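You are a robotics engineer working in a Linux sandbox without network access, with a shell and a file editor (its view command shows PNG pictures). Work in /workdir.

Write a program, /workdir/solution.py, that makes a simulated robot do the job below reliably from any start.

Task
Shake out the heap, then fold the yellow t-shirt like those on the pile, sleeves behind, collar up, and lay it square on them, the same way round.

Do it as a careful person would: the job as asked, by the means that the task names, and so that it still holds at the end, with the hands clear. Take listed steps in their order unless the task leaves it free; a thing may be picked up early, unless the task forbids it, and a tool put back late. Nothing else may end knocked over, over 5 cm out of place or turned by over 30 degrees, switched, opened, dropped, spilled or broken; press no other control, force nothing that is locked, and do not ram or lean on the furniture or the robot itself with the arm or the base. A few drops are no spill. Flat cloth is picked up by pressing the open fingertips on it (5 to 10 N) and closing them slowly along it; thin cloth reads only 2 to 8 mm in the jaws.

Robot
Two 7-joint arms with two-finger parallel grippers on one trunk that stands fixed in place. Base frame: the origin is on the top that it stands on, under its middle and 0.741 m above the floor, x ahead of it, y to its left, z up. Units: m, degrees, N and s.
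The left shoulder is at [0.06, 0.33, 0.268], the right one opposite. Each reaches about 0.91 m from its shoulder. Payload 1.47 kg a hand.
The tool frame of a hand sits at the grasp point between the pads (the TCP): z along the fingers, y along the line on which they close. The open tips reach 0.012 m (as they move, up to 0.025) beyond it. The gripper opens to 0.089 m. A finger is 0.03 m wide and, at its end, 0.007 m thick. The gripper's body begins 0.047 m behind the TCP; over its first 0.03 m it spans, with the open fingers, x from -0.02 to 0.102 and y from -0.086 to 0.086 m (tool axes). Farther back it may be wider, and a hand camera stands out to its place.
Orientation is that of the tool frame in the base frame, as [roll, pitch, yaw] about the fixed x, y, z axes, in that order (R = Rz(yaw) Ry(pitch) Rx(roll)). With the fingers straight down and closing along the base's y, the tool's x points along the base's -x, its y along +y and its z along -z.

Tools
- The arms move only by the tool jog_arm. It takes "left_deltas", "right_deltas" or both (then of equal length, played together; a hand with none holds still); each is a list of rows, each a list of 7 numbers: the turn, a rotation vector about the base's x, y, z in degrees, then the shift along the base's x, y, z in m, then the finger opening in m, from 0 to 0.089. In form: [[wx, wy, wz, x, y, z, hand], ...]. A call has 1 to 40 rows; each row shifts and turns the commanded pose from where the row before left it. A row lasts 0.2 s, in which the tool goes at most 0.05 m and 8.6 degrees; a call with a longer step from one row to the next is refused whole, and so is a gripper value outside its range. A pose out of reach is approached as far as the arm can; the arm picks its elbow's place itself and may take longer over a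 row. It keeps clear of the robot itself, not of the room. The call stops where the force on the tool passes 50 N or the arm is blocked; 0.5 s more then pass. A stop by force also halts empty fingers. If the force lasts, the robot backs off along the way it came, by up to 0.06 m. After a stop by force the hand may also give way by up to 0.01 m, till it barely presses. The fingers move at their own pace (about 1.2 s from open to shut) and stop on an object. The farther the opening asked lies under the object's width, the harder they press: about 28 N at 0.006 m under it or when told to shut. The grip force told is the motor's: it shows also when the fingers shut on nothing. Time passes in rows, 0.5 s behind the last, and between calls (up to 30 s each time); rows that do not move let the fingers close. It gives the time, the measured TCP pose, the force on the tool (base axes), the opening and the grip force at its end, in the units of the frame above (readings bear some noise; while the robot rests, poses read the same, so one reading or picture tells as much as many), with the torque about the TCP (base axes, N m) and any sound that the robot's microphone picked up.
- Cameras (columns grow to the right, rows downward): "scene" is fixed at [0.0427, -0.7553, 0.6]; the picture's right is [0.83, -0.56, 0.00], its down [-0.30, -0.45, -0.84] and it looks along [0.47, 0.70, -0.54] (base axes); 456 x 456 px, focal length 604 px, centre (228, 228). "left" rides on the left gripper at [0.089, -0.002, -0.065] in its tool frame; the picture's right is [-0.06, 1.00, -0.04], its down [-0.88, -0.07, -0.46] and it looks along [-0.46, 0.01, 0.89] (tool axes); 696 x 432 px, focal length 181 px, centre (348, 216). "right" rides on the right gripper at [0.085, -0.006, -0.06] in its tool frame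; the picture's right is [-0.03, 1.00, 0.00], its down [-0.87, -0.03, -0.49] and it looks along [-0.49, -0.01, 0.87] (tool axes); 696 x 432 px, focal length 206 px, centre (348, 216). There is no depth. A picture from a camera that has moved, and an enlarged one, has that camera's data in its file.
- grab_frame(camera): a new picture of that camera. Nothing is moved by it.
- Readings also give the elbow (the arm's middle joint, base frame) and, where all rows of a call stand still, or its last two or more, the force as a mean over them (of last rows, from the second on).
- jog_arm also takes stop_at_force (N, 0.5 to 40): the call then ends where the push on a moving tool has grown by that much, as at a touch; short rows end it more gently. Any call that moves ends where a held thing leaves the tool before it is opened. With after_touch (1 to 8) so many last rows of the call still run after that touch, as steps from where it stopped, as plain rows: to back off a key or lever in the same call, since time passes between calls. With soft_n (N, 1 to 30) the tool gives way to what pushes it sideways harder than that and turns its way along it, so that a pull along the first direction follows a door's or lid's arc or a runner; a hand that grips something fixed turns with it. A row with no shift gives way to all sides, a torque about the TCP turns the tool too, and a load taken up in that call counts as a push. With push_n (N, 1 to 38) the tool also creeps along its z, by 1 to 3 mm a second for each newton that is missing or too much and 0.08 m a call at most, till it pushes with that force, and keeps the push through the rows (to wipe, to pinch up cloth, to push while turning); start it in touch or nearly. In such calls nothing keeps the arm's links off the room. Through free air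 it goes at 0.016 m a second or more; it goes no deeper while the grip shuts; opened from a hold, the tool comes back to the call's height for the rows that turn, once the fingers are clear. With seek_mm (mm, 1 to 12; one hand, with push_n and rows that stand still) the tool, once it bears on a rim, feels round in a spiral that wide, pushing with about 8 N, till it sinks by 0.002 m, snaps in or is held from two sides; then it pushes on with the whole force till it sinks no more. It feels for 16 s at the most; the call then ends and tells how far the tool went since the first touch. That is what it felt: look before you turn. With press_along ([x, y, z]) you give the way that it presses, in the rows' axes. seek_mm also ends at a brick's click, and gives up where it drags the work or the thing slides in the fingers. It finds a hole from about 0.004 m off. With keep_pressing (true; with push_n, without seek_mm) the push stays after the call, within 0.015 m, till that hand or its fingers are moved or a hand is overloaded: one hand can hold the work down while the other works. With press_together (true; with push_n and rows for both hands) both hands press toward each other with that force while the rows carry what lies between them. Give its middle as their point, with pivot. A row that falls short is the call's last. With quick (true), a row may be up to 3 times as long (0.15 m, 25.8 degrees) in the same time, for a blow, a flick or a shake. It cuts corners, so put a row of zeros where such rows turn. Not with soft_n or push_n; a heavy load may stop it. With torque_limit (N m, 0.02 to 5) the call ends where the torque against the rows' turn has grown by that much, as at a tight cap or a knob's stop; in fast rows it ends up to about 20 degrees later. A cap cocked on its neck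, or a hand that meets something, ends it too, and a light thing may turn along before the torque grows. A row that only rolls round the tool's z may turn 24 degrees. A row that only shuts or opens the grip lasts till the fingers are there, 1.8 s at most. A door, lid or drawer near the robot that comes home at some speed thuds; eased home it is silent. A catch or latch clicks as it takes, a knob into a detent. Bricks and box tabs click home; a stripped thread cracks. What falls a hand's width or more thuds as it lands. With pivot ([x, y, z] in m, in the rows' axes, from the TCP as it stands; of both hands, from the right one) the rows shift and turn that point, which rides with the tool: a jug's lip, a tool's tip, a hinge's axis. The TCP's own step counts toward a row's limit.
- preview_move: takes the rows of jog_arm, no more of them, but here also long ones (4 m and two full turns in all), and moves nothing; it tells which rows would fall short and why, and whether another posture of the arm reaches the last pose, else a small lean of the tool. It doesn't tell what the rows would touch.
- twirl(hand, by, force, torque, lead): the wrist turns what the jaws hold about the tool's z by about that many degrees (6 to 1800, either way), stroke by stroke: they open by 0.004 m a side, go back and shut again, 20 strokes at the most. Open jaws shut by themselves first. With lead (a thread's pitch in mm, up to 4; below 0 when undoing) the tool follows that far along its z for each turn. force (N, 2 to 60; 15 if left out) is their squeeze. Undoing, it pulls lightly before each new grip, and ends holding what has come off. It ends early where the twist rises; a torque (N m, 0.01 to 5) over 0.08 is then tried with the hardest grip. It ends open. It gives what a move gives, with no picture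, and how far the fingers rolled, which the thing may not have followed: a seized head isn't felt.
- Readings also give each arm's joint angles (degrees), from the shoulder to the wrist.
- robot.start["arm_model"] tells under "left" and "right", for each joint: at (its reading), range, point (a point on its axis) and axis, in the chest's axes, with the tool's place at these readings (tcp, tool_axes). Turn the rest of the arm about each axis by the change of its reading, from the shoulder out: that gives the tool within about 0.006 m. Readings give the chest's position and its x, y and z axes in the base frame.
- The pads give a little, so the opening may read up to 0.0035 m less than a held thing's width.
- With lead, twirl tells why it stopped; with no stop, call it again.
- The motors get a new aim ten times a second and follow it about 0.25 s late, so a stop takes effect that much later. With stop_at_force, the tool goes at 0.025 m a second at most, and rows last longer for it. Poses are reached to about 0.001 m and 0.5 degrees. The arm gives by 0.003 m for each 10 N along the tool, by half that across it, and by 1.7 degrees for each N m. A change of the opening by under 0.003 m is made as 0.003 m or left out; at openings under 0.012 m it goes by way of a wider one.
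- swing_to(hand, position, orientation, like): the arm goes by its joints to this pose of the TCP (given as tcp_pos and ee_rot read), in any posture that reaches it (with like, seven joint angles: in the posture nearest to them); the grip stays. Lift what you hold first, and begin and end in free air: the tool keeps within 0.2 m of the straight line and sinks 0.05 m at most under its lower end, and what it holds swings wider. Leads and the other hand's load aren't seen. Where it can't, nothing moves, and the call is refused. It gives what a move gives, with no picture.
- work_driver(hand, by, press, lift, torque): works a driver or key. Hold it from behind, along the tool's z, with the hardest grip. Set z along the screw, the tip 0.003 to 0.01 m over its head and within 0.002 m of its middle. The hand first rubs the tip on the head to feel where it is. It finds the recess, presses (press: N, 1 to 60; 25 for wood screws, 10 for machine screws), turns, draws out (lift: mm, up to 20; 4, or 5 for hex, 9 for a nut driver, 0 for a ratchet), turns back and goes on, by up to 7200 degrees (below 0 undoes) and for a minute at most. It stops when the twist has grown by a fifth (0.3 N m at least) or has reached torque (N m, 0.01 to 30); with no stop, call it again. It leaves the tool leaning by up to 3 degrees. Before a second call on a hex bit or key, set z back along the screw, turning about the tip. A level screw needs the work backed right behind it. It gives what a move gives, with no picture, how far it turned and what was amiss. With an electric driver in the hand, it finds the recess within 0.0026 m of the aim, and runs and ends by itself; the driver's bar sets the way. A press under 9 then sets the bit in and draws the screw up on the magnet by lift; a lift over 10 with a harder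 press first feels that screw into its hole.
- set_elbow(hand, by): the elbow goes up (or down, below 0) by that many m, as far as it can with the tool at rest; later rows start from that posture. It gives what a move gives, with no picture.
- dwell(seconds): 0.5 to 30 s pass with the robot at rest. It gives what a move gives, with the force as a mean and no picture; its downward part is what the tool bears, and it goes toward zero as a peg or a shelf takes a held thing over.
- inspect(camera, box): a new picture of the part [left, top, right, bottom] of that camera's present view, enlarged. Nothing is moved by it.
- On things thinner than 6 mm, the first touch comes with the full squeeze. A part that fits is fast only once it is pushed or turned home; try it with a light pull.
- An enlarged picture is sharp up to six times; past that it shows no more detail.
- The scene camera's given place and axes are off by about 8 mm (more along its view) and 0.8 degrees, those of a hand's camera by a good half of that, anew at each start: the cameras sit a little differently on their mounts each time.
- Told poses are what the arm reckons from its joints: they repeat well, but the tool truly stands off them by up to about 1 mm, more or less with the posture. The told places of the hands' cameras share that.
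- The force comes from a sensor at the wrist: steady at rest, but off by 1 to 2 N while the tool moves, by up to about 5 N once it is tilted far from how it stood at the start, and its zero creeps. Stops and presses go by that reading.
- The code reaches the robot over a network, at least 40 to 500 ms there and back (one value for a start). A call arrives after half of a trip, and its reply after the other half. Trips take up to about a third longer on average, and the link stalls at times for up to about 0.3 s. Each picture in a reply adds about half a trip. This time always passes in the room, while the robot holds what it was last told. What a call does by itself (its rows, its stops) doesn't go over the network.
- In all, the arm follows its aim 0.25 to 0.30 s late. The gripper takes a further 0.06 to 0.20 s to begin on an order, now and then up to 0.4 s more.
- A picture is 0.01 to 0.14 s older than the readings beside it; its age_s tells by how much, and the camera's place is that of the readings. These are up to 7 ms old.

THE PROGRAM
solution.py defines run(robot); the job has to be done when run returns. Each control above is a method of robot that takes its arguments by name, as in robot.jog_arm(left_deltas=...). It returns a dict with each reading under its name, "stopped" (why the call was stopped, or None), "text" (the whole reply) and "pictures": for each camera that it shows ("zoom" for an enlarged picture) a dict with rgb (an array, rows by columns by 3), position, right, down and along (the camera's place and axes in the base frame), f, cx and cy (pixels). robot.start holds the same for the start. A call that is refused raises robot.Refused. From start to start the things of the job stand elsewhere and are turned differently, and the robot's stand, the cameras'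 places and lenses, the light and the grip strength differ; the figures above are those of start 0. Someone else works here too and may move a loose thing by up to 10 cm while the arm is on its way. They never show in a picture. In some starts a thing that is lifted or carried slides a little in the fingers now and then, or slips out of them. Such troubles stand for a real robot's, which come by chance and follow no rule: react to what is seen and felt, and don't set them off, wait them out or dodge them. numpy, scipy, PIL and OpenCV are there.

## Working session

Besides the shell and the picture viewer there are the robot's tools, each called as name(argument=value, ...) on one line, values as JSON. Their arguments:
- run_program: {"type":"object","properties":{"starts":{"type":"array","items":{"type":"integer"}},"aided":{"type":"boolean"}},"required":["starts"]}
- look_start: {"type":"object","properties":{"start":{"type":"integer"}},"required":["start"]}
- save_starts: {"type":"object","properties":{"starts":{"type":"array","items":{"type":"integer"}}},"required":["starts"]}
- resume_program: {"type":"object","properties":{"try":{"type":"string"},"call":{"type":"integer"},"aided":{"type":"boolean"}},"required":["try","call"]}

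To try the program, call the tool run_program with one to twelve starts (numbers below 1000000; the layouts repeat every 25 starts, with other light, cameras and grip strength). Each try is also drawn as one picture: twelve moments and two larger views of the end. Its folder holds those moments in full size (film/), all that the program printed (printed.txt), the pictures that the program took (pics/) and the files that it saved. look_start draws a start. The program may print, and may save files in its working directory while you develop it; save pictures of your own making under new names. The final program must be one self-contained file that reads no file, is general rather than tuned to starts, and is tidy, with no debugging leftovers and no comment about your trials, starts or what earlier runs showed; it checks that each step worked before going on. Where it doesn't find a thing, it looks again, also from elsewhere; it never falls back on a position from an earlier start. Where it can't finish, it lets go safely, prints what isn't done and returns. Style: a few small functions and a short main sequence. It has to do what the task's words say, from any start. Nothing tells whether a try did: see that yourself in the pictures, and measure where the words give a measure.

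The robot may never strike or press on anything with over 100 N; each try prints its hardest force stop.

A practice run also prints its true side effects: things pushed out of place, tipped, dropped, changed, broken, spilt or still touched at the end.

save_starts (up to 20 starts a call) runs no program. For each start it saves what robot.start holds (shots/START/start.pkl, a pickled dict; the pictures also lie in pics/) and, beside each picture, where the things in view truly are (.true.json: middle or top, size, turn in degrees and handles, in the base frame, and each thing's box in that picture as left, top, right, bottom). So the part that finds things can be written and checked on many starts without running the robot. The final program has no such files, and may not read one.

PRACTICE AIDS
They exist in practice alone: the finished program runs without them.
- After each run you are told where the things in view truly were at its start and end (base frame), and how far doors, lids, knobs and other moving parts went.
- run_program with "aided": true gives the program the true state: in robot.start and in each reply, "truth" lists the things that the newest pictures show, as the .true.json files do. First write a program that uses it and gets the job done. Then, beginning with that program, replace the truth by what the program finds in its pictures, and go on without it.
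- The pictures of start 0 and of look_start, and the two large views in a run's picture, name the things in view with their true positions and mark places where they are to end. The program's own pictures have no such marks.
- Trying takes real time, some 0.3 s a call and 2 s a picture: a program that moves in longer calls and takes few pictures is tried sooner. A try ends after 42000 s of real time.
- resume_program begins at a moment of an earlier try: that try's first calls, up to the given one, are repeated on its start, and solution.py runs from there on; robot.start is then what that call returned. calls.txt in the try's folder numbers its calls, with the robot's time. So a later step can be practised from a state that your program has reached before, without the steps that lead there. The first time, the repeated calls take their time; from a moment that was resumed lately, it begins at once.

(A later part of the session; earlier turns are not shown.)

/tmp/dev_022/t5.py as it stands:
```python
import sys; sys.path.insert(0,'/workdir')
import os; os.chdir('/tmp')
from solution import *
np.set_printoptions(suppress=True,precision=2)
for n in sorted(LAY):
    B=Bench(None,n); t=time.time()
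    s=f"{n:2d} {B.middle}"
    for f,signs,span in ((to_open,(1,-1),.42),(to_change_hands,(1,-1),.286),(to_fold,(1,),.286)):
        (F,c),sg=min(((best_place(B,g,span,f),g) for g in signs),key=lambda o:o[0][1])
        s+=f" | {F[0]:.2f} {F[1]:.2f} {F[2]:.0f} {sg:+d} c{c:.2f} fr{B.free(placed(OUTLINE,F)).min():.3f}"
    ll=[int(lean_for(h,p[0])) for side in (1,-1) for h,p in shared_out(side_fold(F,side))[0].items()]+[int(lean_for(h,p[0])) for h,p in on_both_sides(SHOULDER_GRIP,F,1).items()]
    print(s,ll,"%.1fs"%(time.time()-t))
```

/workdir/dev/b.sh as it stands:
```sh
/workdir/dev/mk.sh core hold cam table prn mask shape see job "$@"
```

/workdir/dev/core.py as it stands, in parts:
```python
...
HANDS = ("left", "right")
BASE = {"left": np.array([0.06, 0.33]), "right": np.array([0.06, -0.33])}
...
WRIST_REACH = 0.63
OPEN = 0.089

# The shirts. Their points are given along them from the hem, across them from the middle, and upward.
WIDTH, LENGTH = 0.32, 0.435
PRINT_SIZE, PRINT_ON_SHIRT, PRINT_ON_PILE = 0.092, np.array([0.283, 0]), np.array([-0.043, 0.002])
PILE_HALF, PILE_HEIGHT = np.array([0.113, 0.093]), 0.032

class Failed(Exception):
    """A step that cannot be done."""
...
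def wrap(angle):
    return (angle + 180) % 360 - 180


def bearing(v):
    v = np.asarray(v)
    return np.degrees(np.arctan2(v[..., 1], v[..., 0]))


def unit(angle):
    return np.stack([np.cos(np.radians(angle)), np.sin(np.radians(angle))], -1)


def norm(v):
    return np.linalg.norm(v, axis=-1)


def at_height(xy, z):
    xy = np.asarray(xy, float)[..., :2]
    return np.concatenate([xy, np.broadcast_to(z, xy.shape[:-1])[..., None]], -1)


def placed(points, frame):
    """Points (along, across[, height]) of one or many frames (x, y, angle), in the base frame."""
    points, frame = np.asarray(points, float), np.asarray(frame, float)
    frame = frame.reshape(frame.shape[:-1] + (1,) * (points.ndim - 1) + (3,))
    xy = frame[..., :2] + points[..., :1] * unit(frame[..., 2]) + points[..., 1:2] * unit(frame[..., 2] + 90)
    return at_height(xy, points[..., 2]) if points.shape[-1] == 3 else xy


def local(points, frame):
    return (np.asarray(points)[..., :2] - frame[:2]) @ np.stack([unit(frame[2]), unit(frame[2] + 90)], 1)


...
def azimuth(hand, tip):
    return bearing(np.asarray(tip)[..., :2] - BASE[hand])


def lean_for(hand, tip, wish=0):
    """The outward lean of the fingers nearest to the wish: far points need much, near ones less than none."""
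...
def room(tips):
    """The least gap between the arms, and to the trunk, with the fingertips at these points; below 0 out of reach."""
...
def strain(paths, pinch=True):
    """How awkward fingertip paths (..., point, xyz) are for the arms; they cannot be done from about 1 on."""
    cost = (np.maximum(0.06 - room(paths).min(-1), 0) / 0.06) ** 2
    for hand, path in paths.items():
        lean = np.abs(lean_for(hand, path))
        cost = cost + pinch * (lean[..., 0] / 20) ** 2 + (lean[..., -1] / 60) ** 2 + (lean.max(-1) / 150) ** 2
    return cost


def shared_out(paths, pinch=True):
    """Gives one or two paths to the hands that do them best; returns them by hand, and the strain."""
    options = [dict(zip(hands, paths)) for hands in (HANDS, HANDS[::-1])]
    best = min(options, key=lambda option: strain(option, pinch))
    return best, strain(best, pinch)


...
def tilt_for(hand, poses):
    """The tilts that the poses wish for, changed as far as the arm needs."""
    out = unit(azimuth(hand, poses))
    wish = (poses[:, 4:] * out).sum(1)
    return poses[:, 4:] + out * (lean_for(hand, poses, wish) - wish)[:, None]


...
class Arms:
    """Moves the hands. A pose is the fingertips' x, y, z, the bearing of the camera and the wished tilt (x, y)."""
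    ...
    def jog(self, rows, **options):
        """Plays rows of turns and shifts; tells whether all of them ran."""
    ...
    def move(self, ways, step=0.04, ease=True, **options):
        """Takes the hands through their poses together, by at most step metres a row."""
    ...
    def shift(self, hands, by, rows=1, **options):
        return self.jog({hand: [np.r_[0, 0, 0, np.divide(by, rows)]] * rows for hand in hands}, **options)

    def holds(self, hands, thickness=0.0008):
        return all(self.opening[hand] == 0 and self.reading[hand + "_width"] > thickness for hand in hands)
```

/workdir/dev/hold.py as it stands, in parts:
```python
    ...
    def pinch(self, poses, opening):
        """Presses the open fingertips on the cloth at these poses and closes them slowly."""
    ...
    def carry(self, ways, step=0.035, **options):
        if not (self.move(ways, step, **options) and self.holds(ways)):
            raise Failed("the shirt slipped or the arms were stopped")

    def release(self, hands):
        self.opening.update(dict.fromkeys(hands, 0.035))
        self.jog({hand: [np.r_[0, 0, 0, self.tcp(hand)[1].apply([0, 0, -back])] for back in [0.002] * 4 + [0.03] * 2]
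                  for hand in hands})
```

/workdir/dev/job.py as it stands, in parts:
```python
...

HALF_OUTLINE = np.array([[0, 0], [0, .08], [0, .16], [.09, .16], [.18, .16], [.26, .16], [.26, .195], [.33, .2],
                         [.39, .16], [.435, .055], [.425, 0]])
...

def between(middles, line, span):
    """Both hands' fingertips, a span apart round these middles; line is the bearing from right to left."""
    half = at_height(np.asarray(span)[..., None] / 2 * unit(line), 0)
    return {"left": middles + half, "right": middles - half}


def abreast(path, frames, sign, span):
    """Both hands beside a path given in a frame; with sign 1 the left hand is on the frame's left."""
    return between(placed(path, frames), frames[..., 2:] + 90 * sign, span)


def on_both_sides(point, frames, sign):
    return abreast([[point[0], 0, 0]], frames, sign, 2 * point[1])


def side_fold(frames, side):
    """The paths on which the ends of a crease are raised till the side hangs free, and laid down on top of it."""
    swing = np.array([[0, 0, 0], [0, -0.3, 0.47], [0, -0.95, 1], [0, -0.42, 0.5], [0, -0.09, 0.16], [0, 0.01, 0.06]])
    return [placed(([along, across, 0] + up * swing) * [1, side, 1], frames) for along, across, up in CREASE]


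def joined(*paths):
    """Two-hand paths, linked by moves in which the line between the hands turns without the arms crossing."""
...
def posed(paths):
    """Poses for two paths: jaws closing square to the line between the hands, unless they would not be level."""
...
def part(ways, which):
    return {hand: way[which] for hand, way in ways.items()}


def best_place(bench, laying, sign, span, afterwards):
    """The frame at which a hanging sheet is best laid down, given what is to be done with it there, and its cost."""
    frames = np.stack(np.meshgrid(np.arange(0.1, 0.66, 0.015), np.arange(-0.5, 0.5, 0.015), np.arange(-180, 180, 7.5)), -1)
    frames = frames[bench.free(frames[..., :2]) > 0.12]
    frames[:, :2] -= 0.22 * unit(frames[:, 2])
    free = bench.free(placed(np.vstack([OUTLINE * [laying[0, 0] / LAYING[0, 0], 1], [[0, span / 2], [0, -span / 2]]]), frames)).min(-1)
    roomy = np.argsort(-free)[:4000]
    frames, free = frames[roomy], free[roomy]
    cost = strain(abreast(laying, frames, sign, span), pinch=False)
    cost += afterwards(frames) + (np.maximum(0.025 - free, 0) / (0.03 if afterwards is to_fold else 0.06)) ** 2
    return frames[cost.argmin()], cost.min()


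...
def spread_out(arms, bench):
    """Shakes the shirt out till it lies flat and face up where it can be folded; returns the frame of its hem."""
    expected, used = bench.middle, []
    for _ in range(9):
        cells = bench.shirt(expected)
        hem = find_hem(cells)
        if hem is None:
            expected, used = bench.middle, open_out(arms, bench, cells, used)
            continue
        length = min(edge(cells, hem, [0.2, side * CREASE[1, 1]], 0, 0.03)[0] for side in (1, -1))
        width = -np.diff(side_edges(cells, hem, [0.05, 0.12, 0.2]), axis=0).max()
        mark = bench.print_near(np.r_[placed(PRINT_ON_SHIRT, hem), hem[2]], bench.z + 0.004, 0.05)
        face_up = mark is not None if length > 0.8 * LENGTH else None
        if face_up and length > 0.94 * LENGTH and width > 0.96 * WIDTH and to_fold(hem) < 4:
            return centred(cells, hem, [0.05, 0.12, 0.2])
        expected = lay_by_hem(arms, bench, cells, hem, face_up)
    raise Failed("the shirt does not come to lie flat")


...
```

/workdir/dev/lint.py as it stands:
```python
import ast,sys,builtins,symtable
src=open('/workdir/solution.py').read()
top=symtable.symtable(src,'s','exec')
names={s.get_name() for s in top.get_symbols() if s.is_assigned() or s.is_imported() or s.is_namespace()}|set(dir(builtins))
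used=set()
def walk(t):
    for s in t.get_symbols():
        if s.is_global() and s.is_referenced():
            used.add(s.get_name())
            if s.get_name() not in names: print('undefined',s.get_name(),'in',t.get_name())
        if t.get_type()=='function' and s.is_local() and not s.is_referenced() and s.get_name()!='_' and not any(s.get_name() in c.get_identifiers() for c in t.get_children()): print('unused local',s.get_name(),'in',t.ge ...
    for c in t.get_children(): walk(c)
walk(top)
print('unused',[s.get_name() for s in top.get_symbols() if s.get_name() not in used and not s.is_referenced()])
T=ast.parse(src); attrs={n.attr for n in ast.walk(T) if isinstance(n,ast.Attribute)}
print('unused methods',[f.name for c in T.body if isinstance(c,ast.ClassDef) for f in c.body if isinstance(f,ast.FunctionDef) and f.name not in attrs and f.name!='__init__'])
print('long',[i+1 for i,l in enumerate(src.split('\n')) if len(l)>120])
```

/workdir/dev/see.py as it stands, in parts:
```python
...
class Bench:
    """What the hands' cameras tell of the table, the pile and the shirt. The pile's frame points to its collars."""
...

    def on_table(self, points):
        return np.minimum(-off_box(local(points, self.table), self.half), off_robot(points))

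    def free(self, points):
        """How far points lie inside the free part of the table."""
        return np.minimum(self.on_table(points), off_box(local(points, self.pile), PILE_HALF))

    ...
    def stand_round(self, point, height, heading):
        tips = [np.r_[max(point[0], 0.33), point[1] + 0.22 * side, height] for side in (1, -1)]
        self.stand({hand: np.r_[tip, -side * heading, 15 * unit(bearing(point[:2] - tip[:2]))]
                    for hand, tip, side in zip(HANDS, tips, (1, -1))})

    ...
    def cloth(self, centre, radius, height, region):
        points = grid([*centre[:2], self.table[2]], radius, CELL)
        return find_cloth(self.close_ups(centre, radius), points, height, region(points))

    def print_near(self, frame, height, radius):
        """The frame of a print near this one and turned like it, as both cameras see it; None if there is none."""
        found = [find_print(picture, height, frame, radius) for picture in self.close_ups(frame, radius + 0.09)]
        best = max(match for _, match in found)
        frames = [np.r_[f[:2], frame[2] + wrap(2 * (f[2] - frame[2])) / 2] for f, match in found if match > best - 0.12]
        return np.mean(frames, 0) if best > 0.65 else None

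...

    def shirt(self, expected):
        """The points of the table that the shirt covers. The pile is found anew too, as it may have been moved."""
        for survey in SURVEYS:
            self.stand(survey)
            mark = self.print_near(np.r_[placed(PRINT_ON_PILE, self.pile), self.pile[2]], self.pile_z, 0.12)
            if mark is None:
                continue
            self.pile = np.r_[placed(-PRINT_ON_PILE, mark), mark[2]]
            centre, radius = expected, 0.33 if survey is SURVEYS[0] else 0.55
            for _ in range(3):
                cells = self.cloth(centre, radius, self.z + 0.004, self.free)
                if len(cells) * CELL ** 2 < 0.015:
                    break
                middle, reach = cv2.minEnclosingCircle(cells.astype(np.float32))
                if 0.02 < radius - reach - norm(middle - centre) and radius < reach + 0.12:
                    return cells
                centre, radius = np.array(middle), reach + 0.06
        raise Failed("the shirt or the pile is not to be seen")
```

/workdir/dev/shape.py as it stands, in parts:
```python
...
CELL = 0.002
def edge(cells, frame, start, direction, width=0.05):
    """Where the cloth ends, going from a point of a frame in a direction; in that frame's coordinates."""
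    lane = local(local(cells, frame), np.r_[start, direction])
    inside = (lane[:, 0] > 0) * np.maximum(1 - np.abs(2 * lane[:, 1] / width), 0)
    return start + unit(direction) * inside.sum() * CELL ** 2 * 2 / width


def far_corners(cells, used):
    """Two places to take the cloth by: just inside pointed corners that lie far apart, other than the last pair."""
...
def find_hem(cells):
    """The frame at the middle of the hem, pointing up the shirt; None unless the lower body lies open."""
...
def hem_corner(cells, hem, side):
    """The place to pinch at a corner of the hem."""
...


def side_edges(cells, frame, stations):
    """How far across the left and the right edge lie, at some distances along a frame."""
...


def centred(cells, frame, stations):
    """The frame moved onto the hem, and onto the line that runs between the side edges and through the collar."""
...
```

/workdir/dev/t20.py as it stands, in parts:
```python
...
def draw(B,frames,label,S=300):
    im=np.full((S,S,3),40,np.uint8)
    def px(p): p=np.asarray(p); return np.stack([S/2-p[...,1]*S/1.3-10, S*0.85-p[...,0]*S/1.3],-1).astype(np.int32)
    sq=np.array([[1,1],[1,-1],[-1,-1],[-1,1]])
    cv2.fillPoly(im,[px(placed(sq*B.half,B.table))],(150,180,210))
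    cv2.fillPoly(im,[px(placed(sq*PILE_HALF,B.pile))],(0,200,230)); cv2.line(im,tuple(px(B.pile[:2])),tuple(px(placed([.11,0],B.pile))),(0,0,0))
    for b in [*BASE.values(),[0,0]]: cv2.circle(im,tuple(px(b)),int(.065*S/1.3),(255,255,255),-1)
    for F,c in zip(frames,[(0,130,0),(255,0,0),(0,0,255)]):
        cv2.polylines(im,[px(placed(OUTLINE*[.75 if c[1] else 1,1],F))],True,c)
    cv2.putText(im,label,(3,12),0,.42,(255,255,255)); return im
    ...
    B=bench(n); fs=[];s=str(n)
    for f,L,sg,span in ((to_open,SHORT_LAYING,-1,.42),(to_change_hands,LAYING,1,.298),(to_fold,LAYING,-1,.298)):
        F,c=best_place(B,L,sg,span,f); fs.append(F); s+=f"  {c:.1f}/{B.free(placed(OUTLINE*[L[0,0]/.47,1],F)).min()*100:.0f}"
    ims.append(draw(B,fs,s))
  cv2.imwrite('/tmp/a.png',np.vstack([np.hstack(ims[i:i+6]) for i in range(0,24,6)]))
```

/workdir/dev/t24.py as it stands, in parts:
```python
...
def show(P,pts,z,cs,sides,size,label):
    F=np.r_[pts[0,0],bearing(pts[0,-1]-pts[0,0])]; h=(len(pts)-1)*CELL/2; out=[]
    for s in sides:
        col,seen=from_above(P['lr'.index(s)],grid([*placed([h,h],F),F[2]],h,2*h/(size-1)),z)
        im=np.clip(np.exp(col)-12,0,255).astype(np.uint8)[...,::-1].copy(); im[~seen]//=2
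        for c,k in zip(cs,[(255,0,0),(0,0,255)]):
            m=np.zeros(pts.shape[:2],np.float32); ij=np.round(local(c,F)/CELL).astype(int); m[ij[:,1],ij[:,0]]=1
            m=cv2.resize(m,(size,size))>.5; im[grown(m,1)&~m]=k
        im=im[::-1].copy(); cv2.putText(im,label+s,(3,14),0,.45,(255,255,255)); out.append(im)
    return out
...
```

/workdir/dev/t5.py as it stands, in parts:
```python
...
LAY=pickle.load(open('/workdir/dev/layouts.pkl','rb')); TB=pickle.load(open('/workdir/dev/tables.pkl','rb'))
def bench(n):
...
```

```bash
cd /workdir && cp dev/job.py dev/job_029.py && python3 - <<'E'
s=open('dev/job.py').read()
# ---- planner
a,b=s.index('HALF_OUTLINE ='),s.index('def between')
s=s[:a]+'''CORNERS = np.array([[0, 0], [0, 0.16], [0.26, 0.16], [0.26, 0.195], [0.33, 0.2], [0.39, 0.16], [0.435, 0.055], [0.425, 0]])
OUTLINE = np.vstack([np.linspace(a, b, 6) * [1, side] for a, b in itertools.pairwise(CORNERS) for side in (1, -1)])
HEM_GRIP = np.array([0.014, 0.149])
CREASE = np.array([[0.023, 0.071, 0.155], [0.403, 0.074, 0.185]])   # its ends, and how high they are raised
MIDDLE_SPAN = 0.134
LIFTING = np.array([[0.21, 0, 0.006], [0.21, 0, 0.15], [0.21, 0, 0.29]])
STACKING = np.array([[-0.135, 0, 0.235], [-0.105, 0, 0.19], [0.06, 0, 0.045], [0.088, 0, 0.025]])


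def laying(length):
    """The path on which a hanging sheet of this length is drawn down flat."""
    return np.array([[length + 0.05, 0, length + 0.03], [length - 0.04, 0, length - 0.035], [0.06, 0, 0.045], [0.02, 0, 0.009]])


'''+s[b:]
s=s.replace('''def side_fold(frames, side):''','''def side_fold(frames, side, crease=CREASE):''').replace("for along, across, up in CREASE]","for along, across, up in crease]")
a=s.index('def best_place')
s=s[:a]+'''def best_place(bench, outline, needed, sign, span, afterwards):
    """The frame at which a hanging sheet is best laid down: free of everything, at least for the needed length of its
    body, and handy for the arms now and afterwards."""
    frames = np.stack(np.meshgrid(np.arange(0.1, 0.66, 0.015), np.arange(-0.5, 0.5, 0.015), np.arange(-180, 180, 7.5)), -1)
    frames = frames[bench.free(frames[..., :2]) > min(0.12, bench.free(bench.middle) / 2)]
    length = outline[:, 0].max()
    frames[:, :2] -= length / 2 * unit(frames[:, 2])

    def cramped(frames):
        body = bench.free(placed(np.clip(outline, [0, -WIDTH / 2], [needed, WIDTH / 2]), frames)).min(-1)
        whole = bench.free(placed(outline, frames)).min(-1)
        return (np.minimum(body - 0.03, 0) / 0.025) ** 2 + (np.minimum(whole - 0.015, 0) / 0.06) ** 2

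    cost = np.zeros(len(frames))
    for term in (cramped, lambda frames: strain(abreast(laying(length), frames, sign, span), pinch=False), afterwards):
        hopeful = cost < cost.min() + 2
        frames, cost = frames[hopeful], cost[hopeful] + term(frames[hopeful])
    return frames[cost.argmin()]


def to_change_hands(frames):
    return sum(strain(on_both_sides(HEM_GRIP, frames, sign)) for sign in (1, -1))


def to_fold(frames):
    def for_side(ways):
        rolls = [lean_for(hand, way[..., 0, :]) * unit(azimuth(hand, way[..., 0, :]) - frames[..., 2])[..., 1]
                 for hand, way in ways.items()]
        return strain(ways) + sum((roll / 7) ** 2 for roll in rolls)

    sides = [np.min([for_side(dict(zip(hands, side_fold(frames, side)))) for hands in (HANDS, HANDS[::-1])], 0)
             for side in (1, -1)]
    return sum(sides) + 2 * strain(abreast(LIFTING, frames, -1, MIDDLE_SPAN))


# ---------------------------------------------------------------- shaking out

def grip(arms, ways, opening, inward, thickness=0.0008):
    """Pinches the cloth where the ways begin; a hand that gets too little of it tries again farther in."""
    poses = {hand: way[0] + [0, 0, 0.005, 0, 0, 0] for hand, way in ways.items()}
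    for _ in range(2):
        arms.pinch(poses, opening)
        if arms.holds(poses, thickness):
            return
        for hand, pose in poses.items():
            pose[:2] += (not arms.holds([hand], thickness)) * 0.008 * unit(bearing(inward - pose[:2]))
        arms.release(poses)
    raise Failed("the fingers do not get hold of the cloth")


def stretch(arms):
    """Draws the hands apart till the cloth between them is taut; returns their span."""
    def span_and_pull():
        line = arms.pose("left")[:3] - arms.pose("right")[:3]
        pull = np.subtract(arms.reading["right_wrist_force"], arms.reading["left_wrist_force"]) / 2
        return norm(line), line / norm(line), pull @ line / norm(line)

    arms.shift(HANDS, [0, 0, 0], 3)
    span, line, slack = span_and_pull()
    pull = slack
    while span < 0.45 and pull - slack < 0.7:
        arms.jog({hand: [np.r_[0, 0, 0, step * line]] + [np.zeros(6)] * 3 for hand, step in zip(HANDS, (0.014, -0.014))})
        if not arms.holds(HANDS):
            raise Failed("the shirt slipped")
        span, line, pull = span_and_pull()
    return span


def shake_and_lay(arms, bench, picks, inward, path, frame, sign, slack=False):
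    """Lifts the shirt by two points, shakes it and draws it down onto the table so that it trails along the frame."""
    if strain(picks) > 3:
        hand = min(HANDS, key=lambda hand: strain({hand: picks[hand]}))
        grip(arms, {hand: [np.r_[picks[hand][0] + [0, 0, bench.z], azimuth(hand, picks[hand]), 0, 0]]}, 0.04, inward)
        return put_down(arms, bench)
    span = norm(picks["left"][0] - picks["right"][0])
    paths = joined({hand: tip + [[0, 0, 0], [0, 0, 0.15]] for hand, tip in picks.items()},
                   between(at_height([bench.middle], 0.52), 90, span), abreast(path, frame, sign, span))
    ways = posed({hand: tips + [0, 0, bench.z] for hand, tips in paths.items()})
    grip(arms, ways, 0.04 if slack else 0.032, inward)
    bench.felt(min(arms.pose(hand)[2] for hand in HANDS))
    arms.carry(part(ways, np.s_[1:7]), 0.045)
    if slack:
        apart = (paths["left"] - paths["right"]) * (stretch(arms) / span - 1) / 2
        ways["left"][:, :3] += apart
        ways["right"][:, :3] -= apart
    arms.jog(dict.fromkeys(HANDS, [[0, 0, 0, 0, 0, up] for up in (-0.07, 0, 0.07, 0) * 2]), quick=True)
    arms.carry(part(ways, np.s_[7:12]))
    arms.shift(HANDS, [0, 0, 0], 3)
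    arms.carry(part(ways, np.s_[12:]))
    arms.release(HANDS)


def put_down(arms, bench):
    """Lets go of the shirt; if it hangs from a hand, after drawing it down along the middle of the table."""
    for hand, other in (HANDS[::-1], HANDS):
        if arms.holds([hand]):
            arms.release([other])
            path = at_height(bench.middle, bench.z) + [[0, 0, 0.55], [0.13, 0, 0.5], [-0.15, 0, 0.03]]
            ways = {hand: np.vstack([at_height(arms.pose(hand), 0.55), path]),
                    other: np.tile(at_height(BASE[other] + [0.3, 0.7 * BASE[other][1]], 0.4), (4, 1))}
            arms.move({h: np.c_[way, azimuth(h, way), np.zeros((4, 2))] for h, way in ways.items()})
    arms.release(HANDS)


def open_out(arms, bench, cells, used):
    """Shakes a heap out by two far corners; returns where they were laid down."""
    picks = shared_out(at_height(far_corners(cells, used), 0)[:, None])
    outline = np.vstack([np.minimum(OUTLINE[:, :1], 0.36 if used else 0.31).T, OUTLINE[:, 1].clip(-0.17, 0.17)]).T
    frame = best_place(bench, np.vstack([outline, [[0, 0.22], [0, -0.22]]]), LENGTH, -1, 0.42,
                       lambda frames: strain(on_both_sides([0.3, 0.17], frames, -1)))
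    shake_and_lay(arms, bench, picks, cells.mean(0), laying(outline[:, 0].max() + 0.02), frame, -1, slack=True)
    return [arms.pose(hand)[:2] for hand in HANDS]


def lay_by_hem(arms, bench, cells, hem):
    """Shakes the shirt by its hem and lays it down for folding, or first so that the hands can change corners."""
    picks = {sign: {hand: hem_corner(cells, hem, side * sign)[None] for hand, side in zip(HANDS, (1, -1))}
             for sign in (1, -1)}
    if strain(picks[-1]) < max(2, strain(picks[1])):
        sign, frame = -1, best_place(bench, OUTLINE, LENGTH, -1, 2 * HEM_GRIP[1], to_fold)
    else:
        sign, frame = 1, best_place(bench, OUTLINE, 0.33, 1, 2 * HEM_GRIP[1], to_change_hands)
    shake_and_lay(arms, bench, picks[sign], cells.mean(0), laying(LENGTH), frame, sign)


def lay_by_shoulders(arms, bench, shoulders, chest, turn_over=False):
    """Shakes the shirt by its shoulders and lays it down with its hem open."""
    picks = shared_out(shoulders[:, None])
    line = (picks["left"] - picks["right"])[0]
    sign = np.sign(wrap(bearing(line) - bearing(chest - shoulders.mean(0)[:2]))) * (-1 if turn_over else 1)
    frame = best_place(bench, [LENGTH, 0] - OUTLINE, LENGTH, sign, norm(line),
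                       lambda frames: strain(on_both_sides([LENGTH, WIDTH / 2], frames, sign)))
    shake_and_lay(arms, bench, picks, chest, laying(LENGTH), frame, sign)


def spread_out(arms, bench):
    """Shakes the shirt out till it lies flat and face up where it can be folded; returns its points and its hem."""
    used = []
    for _ in range(10):
        cells = bench.shirt()
        hem = find_hem(cells)
        if hem is None:
            used = open_out(arms, bench, cells, used)
            continue
        length = min(edge(cells, hem, [0.2, side * CREASE[1, 1]], 0, 0.03)[0] for side in (1, -1))
        width = -np.diff(side_edges(cells, hem, [0.05, 0.12, 0.2]), axis=0).max()
        chest = placed([max(length - 0.14, 0.24), 0], hem)
        face_down = length > 0.77 * LENGTH and bench.print_near(np.r_[chest, hem[2]], bench.z + 0.004, 0.07) is None
        in_place = length > 0.77 * LENGTH and to_fold(hem) < 5
        if face_down or in_place and length < 0.88 * LENGTH:
            shoulders = [[edge(cells, hem, [0.2, across], 0, 0.03)[0] - 0.016, across, 0] for across in (0.12, -0.12)]
            lay_by_shoulders(arms, bench, placed(shoulders, hem), chest, face_down)
        elif in_place and length > 0.915 * LENGTH and width > 0.96 * WIDTH:
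            return cells, centred(cells, hem, [0.05, 0.12, 0.2])
        else:
            lay_by_hem(arms, bench, cells, hem)
    raise Failed("the shirt does not come to lie flat")


# ---------------------------------------------------------------- folding

class Untidy(Failed):
    """The shirt is badly folded. It lies face up, at a height over the table, with its print at a frame."""

    def __init__(self, why, frame, height):
        super().__init__(why)
        self.shoulders, self.chest = placed([[0.115, 0.072, height], [0.115, -0.072, height]], frame), frame[:2]


def fold_side(arms, bench, cells, hem, side):
    """Folds one side with its sleeve behind the body; returns the points that the shirt then covers."""
    for _ in range(2):
        crease = CREASE.copy()
        crease[1, 0] = min(crease[1, 0], edge(cells, hem, [0.2, side * (crease[1, 1] - 0.015)], 0, 0.03)[0] - 0.022)
        ways = posed(shared_out([path + [0, 0, bench.z] for path in side_fold(hem, side, crease)]))
        grip(arms, ways, 0.03, cells.mean(0))
        arms.carry(part(ways, np.s_[1:]), 0.03)
        arms.release(HANDS)
        cells, stations = bench.shirt(), np.arange(0.03, 0.38, 0.04)
        reach = side * side_edges(cells, hem, stations)[(1 - side) // 2]
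        if np.abs(reach - np.interp(stations, *CREASE.T[:2]) - 0.007).max() < 0.016:
            return cells
    raise Untidy("a side does not fold behind", np.r_[placed(PRINT_ON_SHIRT, hem), hem[2]], 0.005)


def side_by_side(paths):
    """Poses for hands that are close together: turned alike, and leaning apart."""
    line = bearing(paths["left"] - paths["right"])
    heading = min(line, line + 180, key=lambda h: max(np.abs(wrap(h - azimuth(*way))).max() for way in paths.items()))
    left = np.c_[paths["left"], heading, -10 * unit(line)]
    return {"left": left, "right": np.c_[paths["right"], heading, tilt_for("left", left) + 20 * unit(line)]}


def lay_on_pile(arms, bench, strip):
    """Lifts the strip by its middle, so that it hangs doubled, and lays it on the pile, collar first."""
    pile = bench.pile + [0, 0, 180]
    ways = side_by_side(joined(abreast(LIFTING + [0, 0, bench.z], strip, -1, MIDDLE_SPAN),
                               abreast(STACKING + [0, 0, bench.pile_z], pile, 1, MIDDLE_SPAN)))
    for way in ways.values():
        way[-2:, 4:] -= 25 * unit(pile[2])
    grip(arms, ways, 0.07, placed(LIFTING[0, :2], strip), thickness=0.0055)
    arms.carry(part(ways, np.s_[1:8]), 0.03)
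    arms.shift(HANDS, [0, 0, 0], 3)
    arms.carry(part(ways, np.s_[8:]), 0.03)
    arms.release(HANDS)


def check_pile(bench):
    """Makes sure that the shirt lies square on the pile, with nothing sticking out."""
    bench.stand_round(bench.pile, 0.45, 25)
    wanted = np.r_[placed(PRINT_ON_PILE, bench.pile), bench.pile[2]]
    mark = bench.print_near(wanted, bench.pile_z + 0.03, 0.08)
    cells = bench.cloth(bench.pile, 0.22, bench.pile_z + 0.012, bench.on_table)
    if mark is None:
        raise Untidy("the shirt's front is not on top", wanted, PILE_HEIGHT + 0.03)
    if norm(local(mark, wanted)) > 0.028 or abs(mark[2] - wanted[2]) > 10:
        raise Untidy("the shirt lies askew on the pile", mark, PILE_HEIGHT + 0.03)
    if (np.abs(local(cells, bench.pile)) > PILE_HALF + 0.025).sum() * CELL ** 2 > 0.0001:
        raise Untidy("part of the shirt sticks out of the pile", mark, PILE_HEIGHT + 0.03)


def run(robot):
    arms, bench, trouble = Arms(robot), None, None
    for _ in range(ATTEMPTS):
        try:
            bench = bench or Bench(arms)
            if isinstance(trouble, Untidy):
                lay_by_shoulders(arms, bench, trouble.shoulders, trouble.chest)
            cells, hem = spread_out(arms, bench)
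            for side in (-1, 1):
                cells = fold_side(arms, bench, cells, hem, side)
            lay_on_pile(arms, bench, centred(cells, hem, [0.05, 0.15, 0.21, 0.27, 0.36]))
            check_pile(bench)
            return
        except Failed as failure:
            trouble = failure
            put_down(arms, bench)
    print("The shirt is not folded and on the pile:", trouble)
'''
open('dev/job.py','w').write(s)

s=open('dev/core.py').read()
s=s.replace('''def shared_out(paths, pinch=True):
    """Gives one or two paths to the hands that do them best; returns them by hand, and the strain."""
    options = [dict(zip(hands, paths)) for hands in (HANDS, HANDS[::-1])]
    best = min(options, key=lambda option: strain(option, pinch))
    return best, strain(best, pinch)
''','''def shared_out(paths):
    """Two paths, by the hands that do them best."""
    return min((dict(zip(hands, paths)) for hands in (HANDS, HANDS[::-1])), key=strain)
''').replace("OPEN = 0.089\n","OPEN = 0.089\nATTEMPTS = 5\n").replace("0.093]), 0.032","0.093]), 0.034")
open('dev/core.py','w').write(s)

s=open('dev/see.py').read()
s=s.replace("def shirt(self, expected):","def shirt(self):").replace("centre, radius = expected, 0.33","centre, radius = self.middle, 0.35").replace("radius < reach + 0.12","radius < reach + 0.14")
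s=s.replace('''    def on_table(self''','''    def felt(self, height):
        """Corrects the table's height by that of fingertips which bear on cloth."""
        if abs(height - 0.003 - self.pile_z + PILE_HEIGHT) < 0.008:
            self.z = min(height - 0.003, self.z + 0.002)

    def on_table(self''')
open('dev/see.py','w').write(s)
E
dev/b.sh; python3 dev/lint.py | grep -v "unused local"; cd dev; python3 - <<'E'
s=open('t20.py').read()
a=s.index("    for f,L,sg"); b=s.index("    ims.append")
s=s[:a]+'''    fs=[best_place(B,OUTLINE,.33,1,.298,to_change_hands),best_place(B,OUTLINE,LENGTH,-1,.298,to_fold)]
    body=lambda F,L:B.free(placed(np.clip(OUTLINE,[0,-.16],[L,.16]),F)).min()*100
    print(n,fs[0],'%.1f %.1f  b%.0f w%.0f'%(strain(on_both_sides(HEM_GRIP,fs[0],1)),strain(on_both_sides(HEM_GRIP,fs[0],-1)),body(fs[0],.33),B.free(placed(OUTLINE,fs[0])).min()*100),fs[1],'%.1f b%.0f w%.0f'%(to_fold(fs[1]),body(fs[1],1),B.free(placed(OUTLINE,fs[1])).min()*100),[int(lean_for(h,w[0])) for sd in (1,-1) for h,w in shared_out(side_fold(fs[1],sd)).items()],[int(lean_for(h,w).max()) for h,w in abreast(laying(LENGTH),fs[1],-1,.298).items()])
'''+s[b:]
s=s.replace("[(0,130,0),(255,0,0),(0,0,255)]","[(255,0,0),(0,0,255)]").replace("S=300","S=240")
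open('t20.py','w').write(s)
E
time python3 t20.py
```

```text
unused ['run']
unused methods []
long [224, 268, 281, 315, 409, 655, 666, 729, 787]
0 [  0.3    0.05 -67.5 ] 0.0 0.0  b4 w4 [  0.56  -0.31 127.5 ] 0.7 b3 w1 [0, 0, 0, 0] [24, 0]
1 [  0.27   0.01 -75.  ] 0.1 0.5  b2 w0 [  0.52  -0.35 135.  ] 0.9 b2 w0 [0, 0, 0, 0] [19, 0]
2 [  0.31   0.03 -82.5 ] 0.0 0.0  b3 w1 [  0.51  -0.17 165.  ] 1.4 b2 w-1 [0, -3, 0, 0] [0, 0]
3 [  0.32   0.11 -67.5 ] 0.0 0.0  b3 w3 [  0.62  -0.21 142.5 ] 0.7 b2 w2 [0, 0, 0, 0] [10, 0]
4 [ 0.29 -0.28 45.  ] 0.1 2.2  b1 w-4 [  0.51  -0.38 135.  ] 1.2 b-0 w-1 [0, 0, 0, 0] [22, 0]
5 [ 0.29 -0.28 45.  ] 0.1 2.2  b2 w0 [   0.6    -0.02 -142.5 ] 1.2 b2 w1 [0, 0, 0, 0] [5, 0]
6 [  0.23  -0.08 -37.5 ] 0.6 0.6  b2 w2 [  0.6   -0.21 172.5 ] 1.1 b3 w3 [0, 0, 0, 0] [0, 0]
7 [  0.23  -0.23 -15.  ] 0.4 2.9  b3 w-1 [   0.6    -0.24 -180.  ] 1.5 b2 w-2 [0, 0, 3, 0] [0, 0]
8 [  0.28  -0.2  -15.  ] 0.0 2.7  b2 w2 [  0.59  -0.39 142.5 ] 1.0 b2 w2 [0, 0, 0, 0] [35, 0]
9 [  0.31   0.03 -82.5 ] 0.0 0.0  b2 w1 [  0.62  -0.28 150.  ] 0.7 b3 w3 [0, 0, 0, 0] [15, 0]
10 [  0.28   0.   -60.  ] 0.0 0.1  b0 w0 [  0.59  -0.33 142.5 ] 0.7 b3 w3 [0, 0, 0, 0] [22, 0]
11 [  0.3    0.06 -67.5 ] 0.0 0.0  b3 w3 [  0.62  -0.19 157.5 ] 0.7 b4 w4 [0, 0, 0, 0] [0, 0]
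12 [  0.26  -0.03 -45.  ] 0.0 0.2  b2 w2 [  0.6   -0.31 135.  ] 0.7 b3 w3 [0, 0, 0, 0] [26, 0]
13 [  0.28   0.09 -60.  ] 0.0 0.0  b3 w-0 [   0.63    0.07 -142.5 ] 0.7 b3 w-0 [0, 0, 0, 0] [0, 0]
15 [  0.3    0.05 -67.5 ] 0.0 0.0  b3 w3 [  0.62  -0.26 150.  ] 0.7 b3 w3 [0, 0, 0, 0] [13, 0]
16 [  0.27   0.08 -52.5 ] 0.0 0.1  b3 w1 [  0.57  -0.22 135.  ] 0.7 b2 w2 [0, 0, 0, 0] [6, 0]
17 [ 0.31 -0.28 45.  ] 0.0 2.5  b3 w-1 [  0.55  -0.38 135.  ] 0.8 b2 w2 [0, 0, 0, 0] [31, 0]
18 [  0.26  -0.03 -45.  ] 0.0 0.2  b2 w2 [  0.59  -0.33 142.5 ] 0.7 b3 w3 [0, 0, 0, 0] [22, 0]
19 [  0.29   0.02 -60.  ] 0.0 0.0  b3 w3 [  0.59  -0.3  142.5 ] 0.7 b3 w3 [0, 0, 0, 0] [17, 0]
20 [  0.37   0.06 -97.5 ] 0.0 0.0  b2 w-1 [  0.65  -0.17 172.5 ] 0.8 b4 w1 [0, 0, 1, 0] [0, 0]
21 [ 0.36 -0.25 52.5 ] 0.0 2.0  b2 w-1 [  0.71  -0.25 150.  ] 0.7 b3 w3 [0, 0, 0, 0] [31, 0]
22 [  0.23  -0.02 -37.5 ] 0.0 0.5  b3 w3 [  0.59  -0.26 150.  ] 0.7 b5 w1 [0, 0, 0, 0] [7, 0]
23 [  0.25  -0.22 -15.  ] 0.3 2.8  b3 w-2 [  0.55  -0.43 135.  ] 1.0 b2 w2 [0, 0, 0, 0] [47, 0]
24 [  0.31   0.07 -75.  ] 0.0 0.0  b3 w3 [  0.63  -0.2  142.5 ] 0.7 b3 w3 [0, 0, 0, 0] [11, 0]
real	1m34.486s
user	1m25.960s
sys	0m8.276s
```

```bash
cd /workdir && python3 - <<'E'
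s=open('dev/core.py').read()
s=s.replace("cost = (np.maximum(0.06 - room(paths).min(-1), 0) / 0.06) ** 2","cost = (np.maximum(0.07 - room(paths).min(-1), 0) / 0.05) ** 4").replace("from about 1 on","from about 3 on")
open('dev/core.py','w').write(s)
E
dev/b.sh; cd dev; cat > t29.py <<'E'
from t20 import *
for n in (4,5,6,7,8,17,21,23,0,3):
    B=bench(n); s=f'{n:2d}'
    for L in (.435,.33,.26):
        O=np.minimum(OUTLINE,[L,1]); F=best_place(B,O,.25,1,.298,to_change_hands)
        s+=f" | {F} r{room(on_both_sides(HEM_GRIP,F,-1))[0]*100:.0f},{room(abreast(laying(L),F,1,.298)).min()*100:.0f} b{B.free(placed(np.clip(O,[0,-.16],[.25,.16]),F)).min()*100:.0f} l{lean_for('left',abreast(laying(L),F,1,.298)['left']).max():.0f}"
    O=np.vstack([np.clip(OUTLINE,[0,-.17],[.31,.17]),[[0,.22],[0,-.22]]]); F=best_place(B,O,1,-1,.42,lambda f:strain(on_both_sides([.29,.15],f,1)))
    s+=f" || {F} r{room(on_both_sides([.29,.15],F,1))[0]*100:.0f},{room(abreast(laying(.31),F,-1,.42)).min()*100:.0f} b{B.free(placed(np.clip(O,[0,-.16],[1,.16]),F)).min()*100:.0f}"
    print(s.replace('  ',' '))
E
python3 t29.py
```

```text
 4 | [ 0.36 -0.31 67.5 ] r4,4 b1 l0 | [ 0.32 -0.06 -60. ] r5,15 b4 l53 | [ 0.35 -0.03 -75. ] r6,13 b3 l33 || [ 0.48 -0.32 120. ] r5,7 b3
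 5 | [ 0.35 -0.28 60. ] r3,5 b2 l0 | [ 0.32 -0.06 -60. ] r5,15 b4 l53 | [ 0.35 -0.04 -75. ] r6,14 b3 l36 || [ 0.49 -0.31 127.5 ] r4,9 b3
 6 | [  0.39  0.  -112.5 ] r13,3 b2 l75 | [  0.33  0.01 -112.5 ] r10,5 b4 l32 | [  0.33  0.01 -112.5 ] r10,5 b4 l16 || [ 0.44 -0.39 112.5 ] r4,8 b3
 7 | [ 0.47 -0.27 67.5 ] r3,6 b1 l0 | [ 0.32 -0.1 -82.5 ] r4,9 b2 l78 | [ 0.37 -0.1 -90. ] r7,11 b3 l50 || [ 0.49 -0.38 120. ] r4,12 b2
 8 | [ 0.38 -0.31 60. ] r3,6 b1 l0 | [ 0.34 -0.05 -67.5 ] r5,14 b3 l57 | [ 0.34 -0.05 -67.5 ] r5,14 b3 l34 || [ 0.48 -0.35 120. ] r5,9 b4
17 | [ 0.41 -0.34 105. ] r14,3 b8 l2 | [ 0.32 -0.03 -67.5 ] r6,13 b3 l51 | [ 0.34 -0.03 -75. ] r7,12 b3 l31 || [ 0.49 -0.29 127.5 ] r4,8 b4
21 | [ 0.42 -0.27 67.5 ] r4,7 b3 l0 | [ 0.34 -0.06 -67.5 ] r5,14 b3 l62 | [ 0.34 -0.06 -67.5 ] r5,14 b3 l36 || [ 0.49 -0.31 127.5 ] r4,9 b3
23 | [ 0.43 -0.28 60. ] r2,8 b2 l0 | [ 0.34 -0.08 -67.5 ] r5,14 b3 l68 | [ 0.35 -0.07 -82.5 ] r7,12 b3 l41 || [ 0.49 -0.35 120. ] r5,10 b3
 0 | [ 0.3  0.05 -67.5 ] r5,8 b4 l75 | [ 0.31  0.04 -67.5 ] r6,8 b4 l35 | [ 0.31  0.06 -67.5 ] r6,7 b3 l14 || [ 0.48 -0.28 127.5 ] r4,6 b7
 3 | [ 0.32  0.11 -67.5 ] r6,7 b3 l61 | [ 0.31  0.09 -67.5 ] r6,6 b4 l29 | [ 0.31  0.07 -67.5 ] r6,7 b6 l12 || [ 0.47 -0.2 105. ] r5,5 b4
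```

```bash
cd /workdir && python3 - <<'E'
s=open('dev/job.py').read()
a,b=s.index('def best_place'),s.index('    frames = np.stack(np.meshgrid')
s=s[:a]+'''def best_place(bench, outline, sign, span, afterwards):
    """The frame at which a hanging sheet is best laid down: on free table, and handy for the arms now and afterwards."""
'''+s[b:]
s=s.replace("np.clip(outline, [0, -WIDTH / 2], [needed, WIDTH / 2])","np.clip(outline, [0, -WIDTH / 2], [length, WIDTH / 2])")
s=s.replace('''def to_change_hands(frames):
    return sum(strain(on_both_sides(HEM_GRIP, frames, sign)) for sign in (1, -1))
''','''def to_take(along, sign):
    """The cost of taking the hem, when it lies so far along the frames."""
    return lambda frames: 5 * strain(abreast([[along, 0, 0]], frames, sign, HEM_SPAN))
''')
s=s.replace('''def on_both_sides(point, frames, sign):
    return abreast([[point[0], 0, 0]], frames, sign, 2 * point[1])


''','').replace("HEM_GRIP = np.array([0.014, 0.149])","HEM_SPAN = WIDTH - 0.022")
a,b=s.index("    outline = np.vstack([np.minimum"),s.index("    return [arms.pose(hand)[:2]")
s=s[:a]+'''    length = 0.36 if used else 0.3
    outline = np.vstack([np.clip(OUTLINE, [0, -0.17], [length, 0.17]), [[0, 0.22], [0, -0.22]]])
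    frame = best_place(bench, outline, -1, 0.42, to_take(0.275, 1))
    shake_and_lay(arms, bench, picks, cells.mean(0), laying(length + 0.02), frame, -1, slack=True)
'''+s[b:]
a,b=s.index("    if strain(picks[-1]) < max"),s.index("def lay_by_shoulders")
s=s[:a]+'''    sign, length, afterwards = -1, LENGTH, to_fold
    if strain(picks[-1]) > max(1.2, strain(picks[1])):
        sign, length, afterwards = 1, 0.28, to_take(0.01, -1)
    frame = best_place(bench, np.minimum(OUTLINE, length), sign, HEM_SPAN, afterwards)
    shake_and_lay(arms, bench, picks[sign], cells.mean(0), laying(length), frame, sign)


'''+s[b:]
s=s.replace('''[LENGTH, 0] - OUTLINE, LENGTH, sign, norm(line),
                       lambda frames: strain(on_both_sides([LENGTH, WIDTH / 2], frames, sign)))''','''[LENGTH, 0] - OUTLINE, sign, norm(line), to_take(LENGTH - 0.03, sign))''')
s=s.replace("face_down = length > 0.77 * LENGTH and bench","face_down = length > 0.8 * LENGTH and bench").replace("length > 0.77 * LENGTH","length > 0.8 * LENGTH")
open('dev/job.py','w').write(s)
E
dev/b.sh; cd dev; cat > t29.py <<'E'
from t20 import *
T=lambda a,F,s: abreast([[a,0,0]],np.array(F),s,.298)
print([(room(T(.011,F,-1))[0].round(3),strain(T(.011,F,-1)).round(2)) for F in ([.272,-.025,306],[.272,-.034,307],[.287,-.014,304],[.293,.066,294],[.522,-.377,133],[.314,-.027,317])])
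ims=[]
for n in sorted(LAY):
    if n==14: continue
    B=bench(n); s=f'{n:2d}'
    O=np.vstack([np.clip(OUTLINE,[0,-.17],[.3,.17]),[[0,.22],[0,-.22]]]); F=best_place(B,O,-1,.42,to_take(.275,1)); w=abreast(laying(.32),F,-1,.42)
    H=np.r_[placed([.285,-.015],F),F[2]+183]
    s+=f" {F} r{room(T(.011,H,-1))[0]*1000:.0f},{room(w).min()*100:.0f} b{B.free(placed(np.clip(O,[0,-.16],[1,.16]),F)).min()*100:.0f} w{B.free(placed(O,F)).min()*100:.0f} l{lean_for('left',w['left'])[-1]:.0f},{lean_for('right',w['right']).min():.0f}"
    G=best_place(B,OUTLINE,-1,.298,to_fold); w=abreast(laying(LENGTH),G,-1,.298)
    s+=f" | {G} {to_fold(G):.1f} r{room(w).min()*100:.0f},{room(abreast(LIFTING,G,-1,MIDDLE_SPAN)).min()*1000:.0f} b{B.free(placed(np.clip(OUTLINE,[0,-.16],[1,.16]),G)).min()*100:.0f} l{lean_for('left',w['left'])[-1]:.0f}"
    print(' '.join(s.split()))
E
python3 t29.py
```

```text
[(np.float64(0.035), np.float64(0.25)), (np.float64(0.033), np.float64(0.31)), (np.float64(0.044), np.float64(0.07)), (np.float64(0.055), np.float64(0.01)), (np.float64(0.166), np.float64(2.22)), (np.float64(0.021), np.float64(0.95))]
0 [ 0.44 -0.3 105. ] r45,4 b4 w3 l22,-10 | [ 0.56 -0.31 127.5 ] 1.4 r6,24 b3 l25
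1 [ 0.44 -0.28 105. ] r45,4 b4 w4 l19,-10 | [ 0.52 -0.35 135. ] 1.6 r4,24 b2 l20
2 [ 0.37 -0.27 90. ] r82,4 b3 w-1 l17,-20 | [ 0.51 -0.17 165. ] 2.3 r3,24 b2 l0
3 [ 0.43 -0.21 97.5 ] r55,4 b4 w2 l13,-4 | [ 0.62 -0.21 142.5 ] 1.4 r5,24 b2 l11
4 [ 0.44 -0.32 112.5 ] r45,3 b4 w2 l20,-7 | [ 0.51 -0.38 135. ] 2.2 r6,24 b-0 l23
5 [ 0.44 -0.32 112.5 ] r45,3 b3 w2 l20,-7 | [ 0.52 -0.38 135. ] 1.8 r7,24 b-0 l25
6 [ 0.4 -0.36 97.5 ] r56,6 b3 w3 l38,-17 | [ 0.5 -0.4 127.5] 1.5 r5,24 b2 l31
7 [ 0.42 -0.39 105. ] r50,6 b2 w2 l41,-9 | [ 0.62 -0.24 -180. ] 2.9 r2,24 b1 l0
8 [ 0.44 -0.34 112.5 ] r46,4 b4 w4 l23,-6 | [ 0.62 -0.38 142.5 ] 1.6 r15,24 b2 l41
9 [ 0.43 -0.27 97.5 ] r51,6 b4 w4 l23,-10 | [ 0.62 -0.28 150. ] 1.4 r11,24 b3 l15
10 [ 0.44 -0.3 105. ] r45,4 b3 w3 l22,-10 | [ 0.59 -0.33 142.5 ] 1.4 r10,24 b3 l23
11 [ 0.45 -0.23 97.5 ] r48,4 b3 w2 l18,-3 | [ 0.63 -0.18 157.5 ] 1.4 r9,24 b4 l1
12 [ 0.44 -0.28 105. ] r45,4 b3 w3 l19,-10 | [ 0.6 -0.31 135. ] 1.4 r7,24 b3 l26
13 [ 0.45 -0.19 105. ] r39,4 b3 w1 l8,-1 | [ 0.63 0.08 -142.5 ] 1.4 r4,24 b2 l0
15 [ 0.43 -0.26 97.5 ] r52,6 b3 w3 l20,-9 | [ 0.62 -0.26 150. ] 1.4 r10,24 b3 l13
16 [ 0.48 -0.27 127.5 ] r35,4 b3 w2 l6,0 | [ 0.58 -0.2 135. ] 1.4 r3,24 b2 l8
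17 [ 0.46 -0.3 120. ] r41,3 b3 w3 l13,-2 | [ 0.55 -0.38 135. ] 1.5 r9,24 b2 l32
18 [ 0.46 -0.3 120. ] r41,3 b4 w4 l13,-2 | [ 0.59 -0.33 142.5 ] 1.4 r10,24 b3 l23
19 [ 0.43 -0.27 97.5 ] r51,6 b3 w3 l23,-10 | [ 0.59 -0.3 142.5 ] 1.4 r7,24 b3 l18
20 [ 0.39 -0.27 90. ] r77,4 b4 w2 l20,-17 | [ 0.65 -0.17 172.5 ] 1.5 r9,24 b4 l0
21 [ 0.44 -0.34 112.5 ] r46,4 b3 w3 l23,-6 | [ 0.71 -0.25 150. ] 1.4 r16,24 b3 l31
22 [ 0.44 -0.32 112.5 ] r45,3 b3 w2 l20,-7 | [ 0.59 -0.26 150. ] 1.5 r8,24 b5 l8
23 [ 0.46 -0.35 112.5 ] r42,6 b3 w3 l29,-2 | [ 0.55 -0.43 135. ] 1.7 r12,24 b2 l47
24 [ 0.43 -0.23 97.5 ] r54,5 b4 w1 l15,-6 | [ 0.63 -0.2 142.5 ] 1.4 r6,24 b3 l12
```

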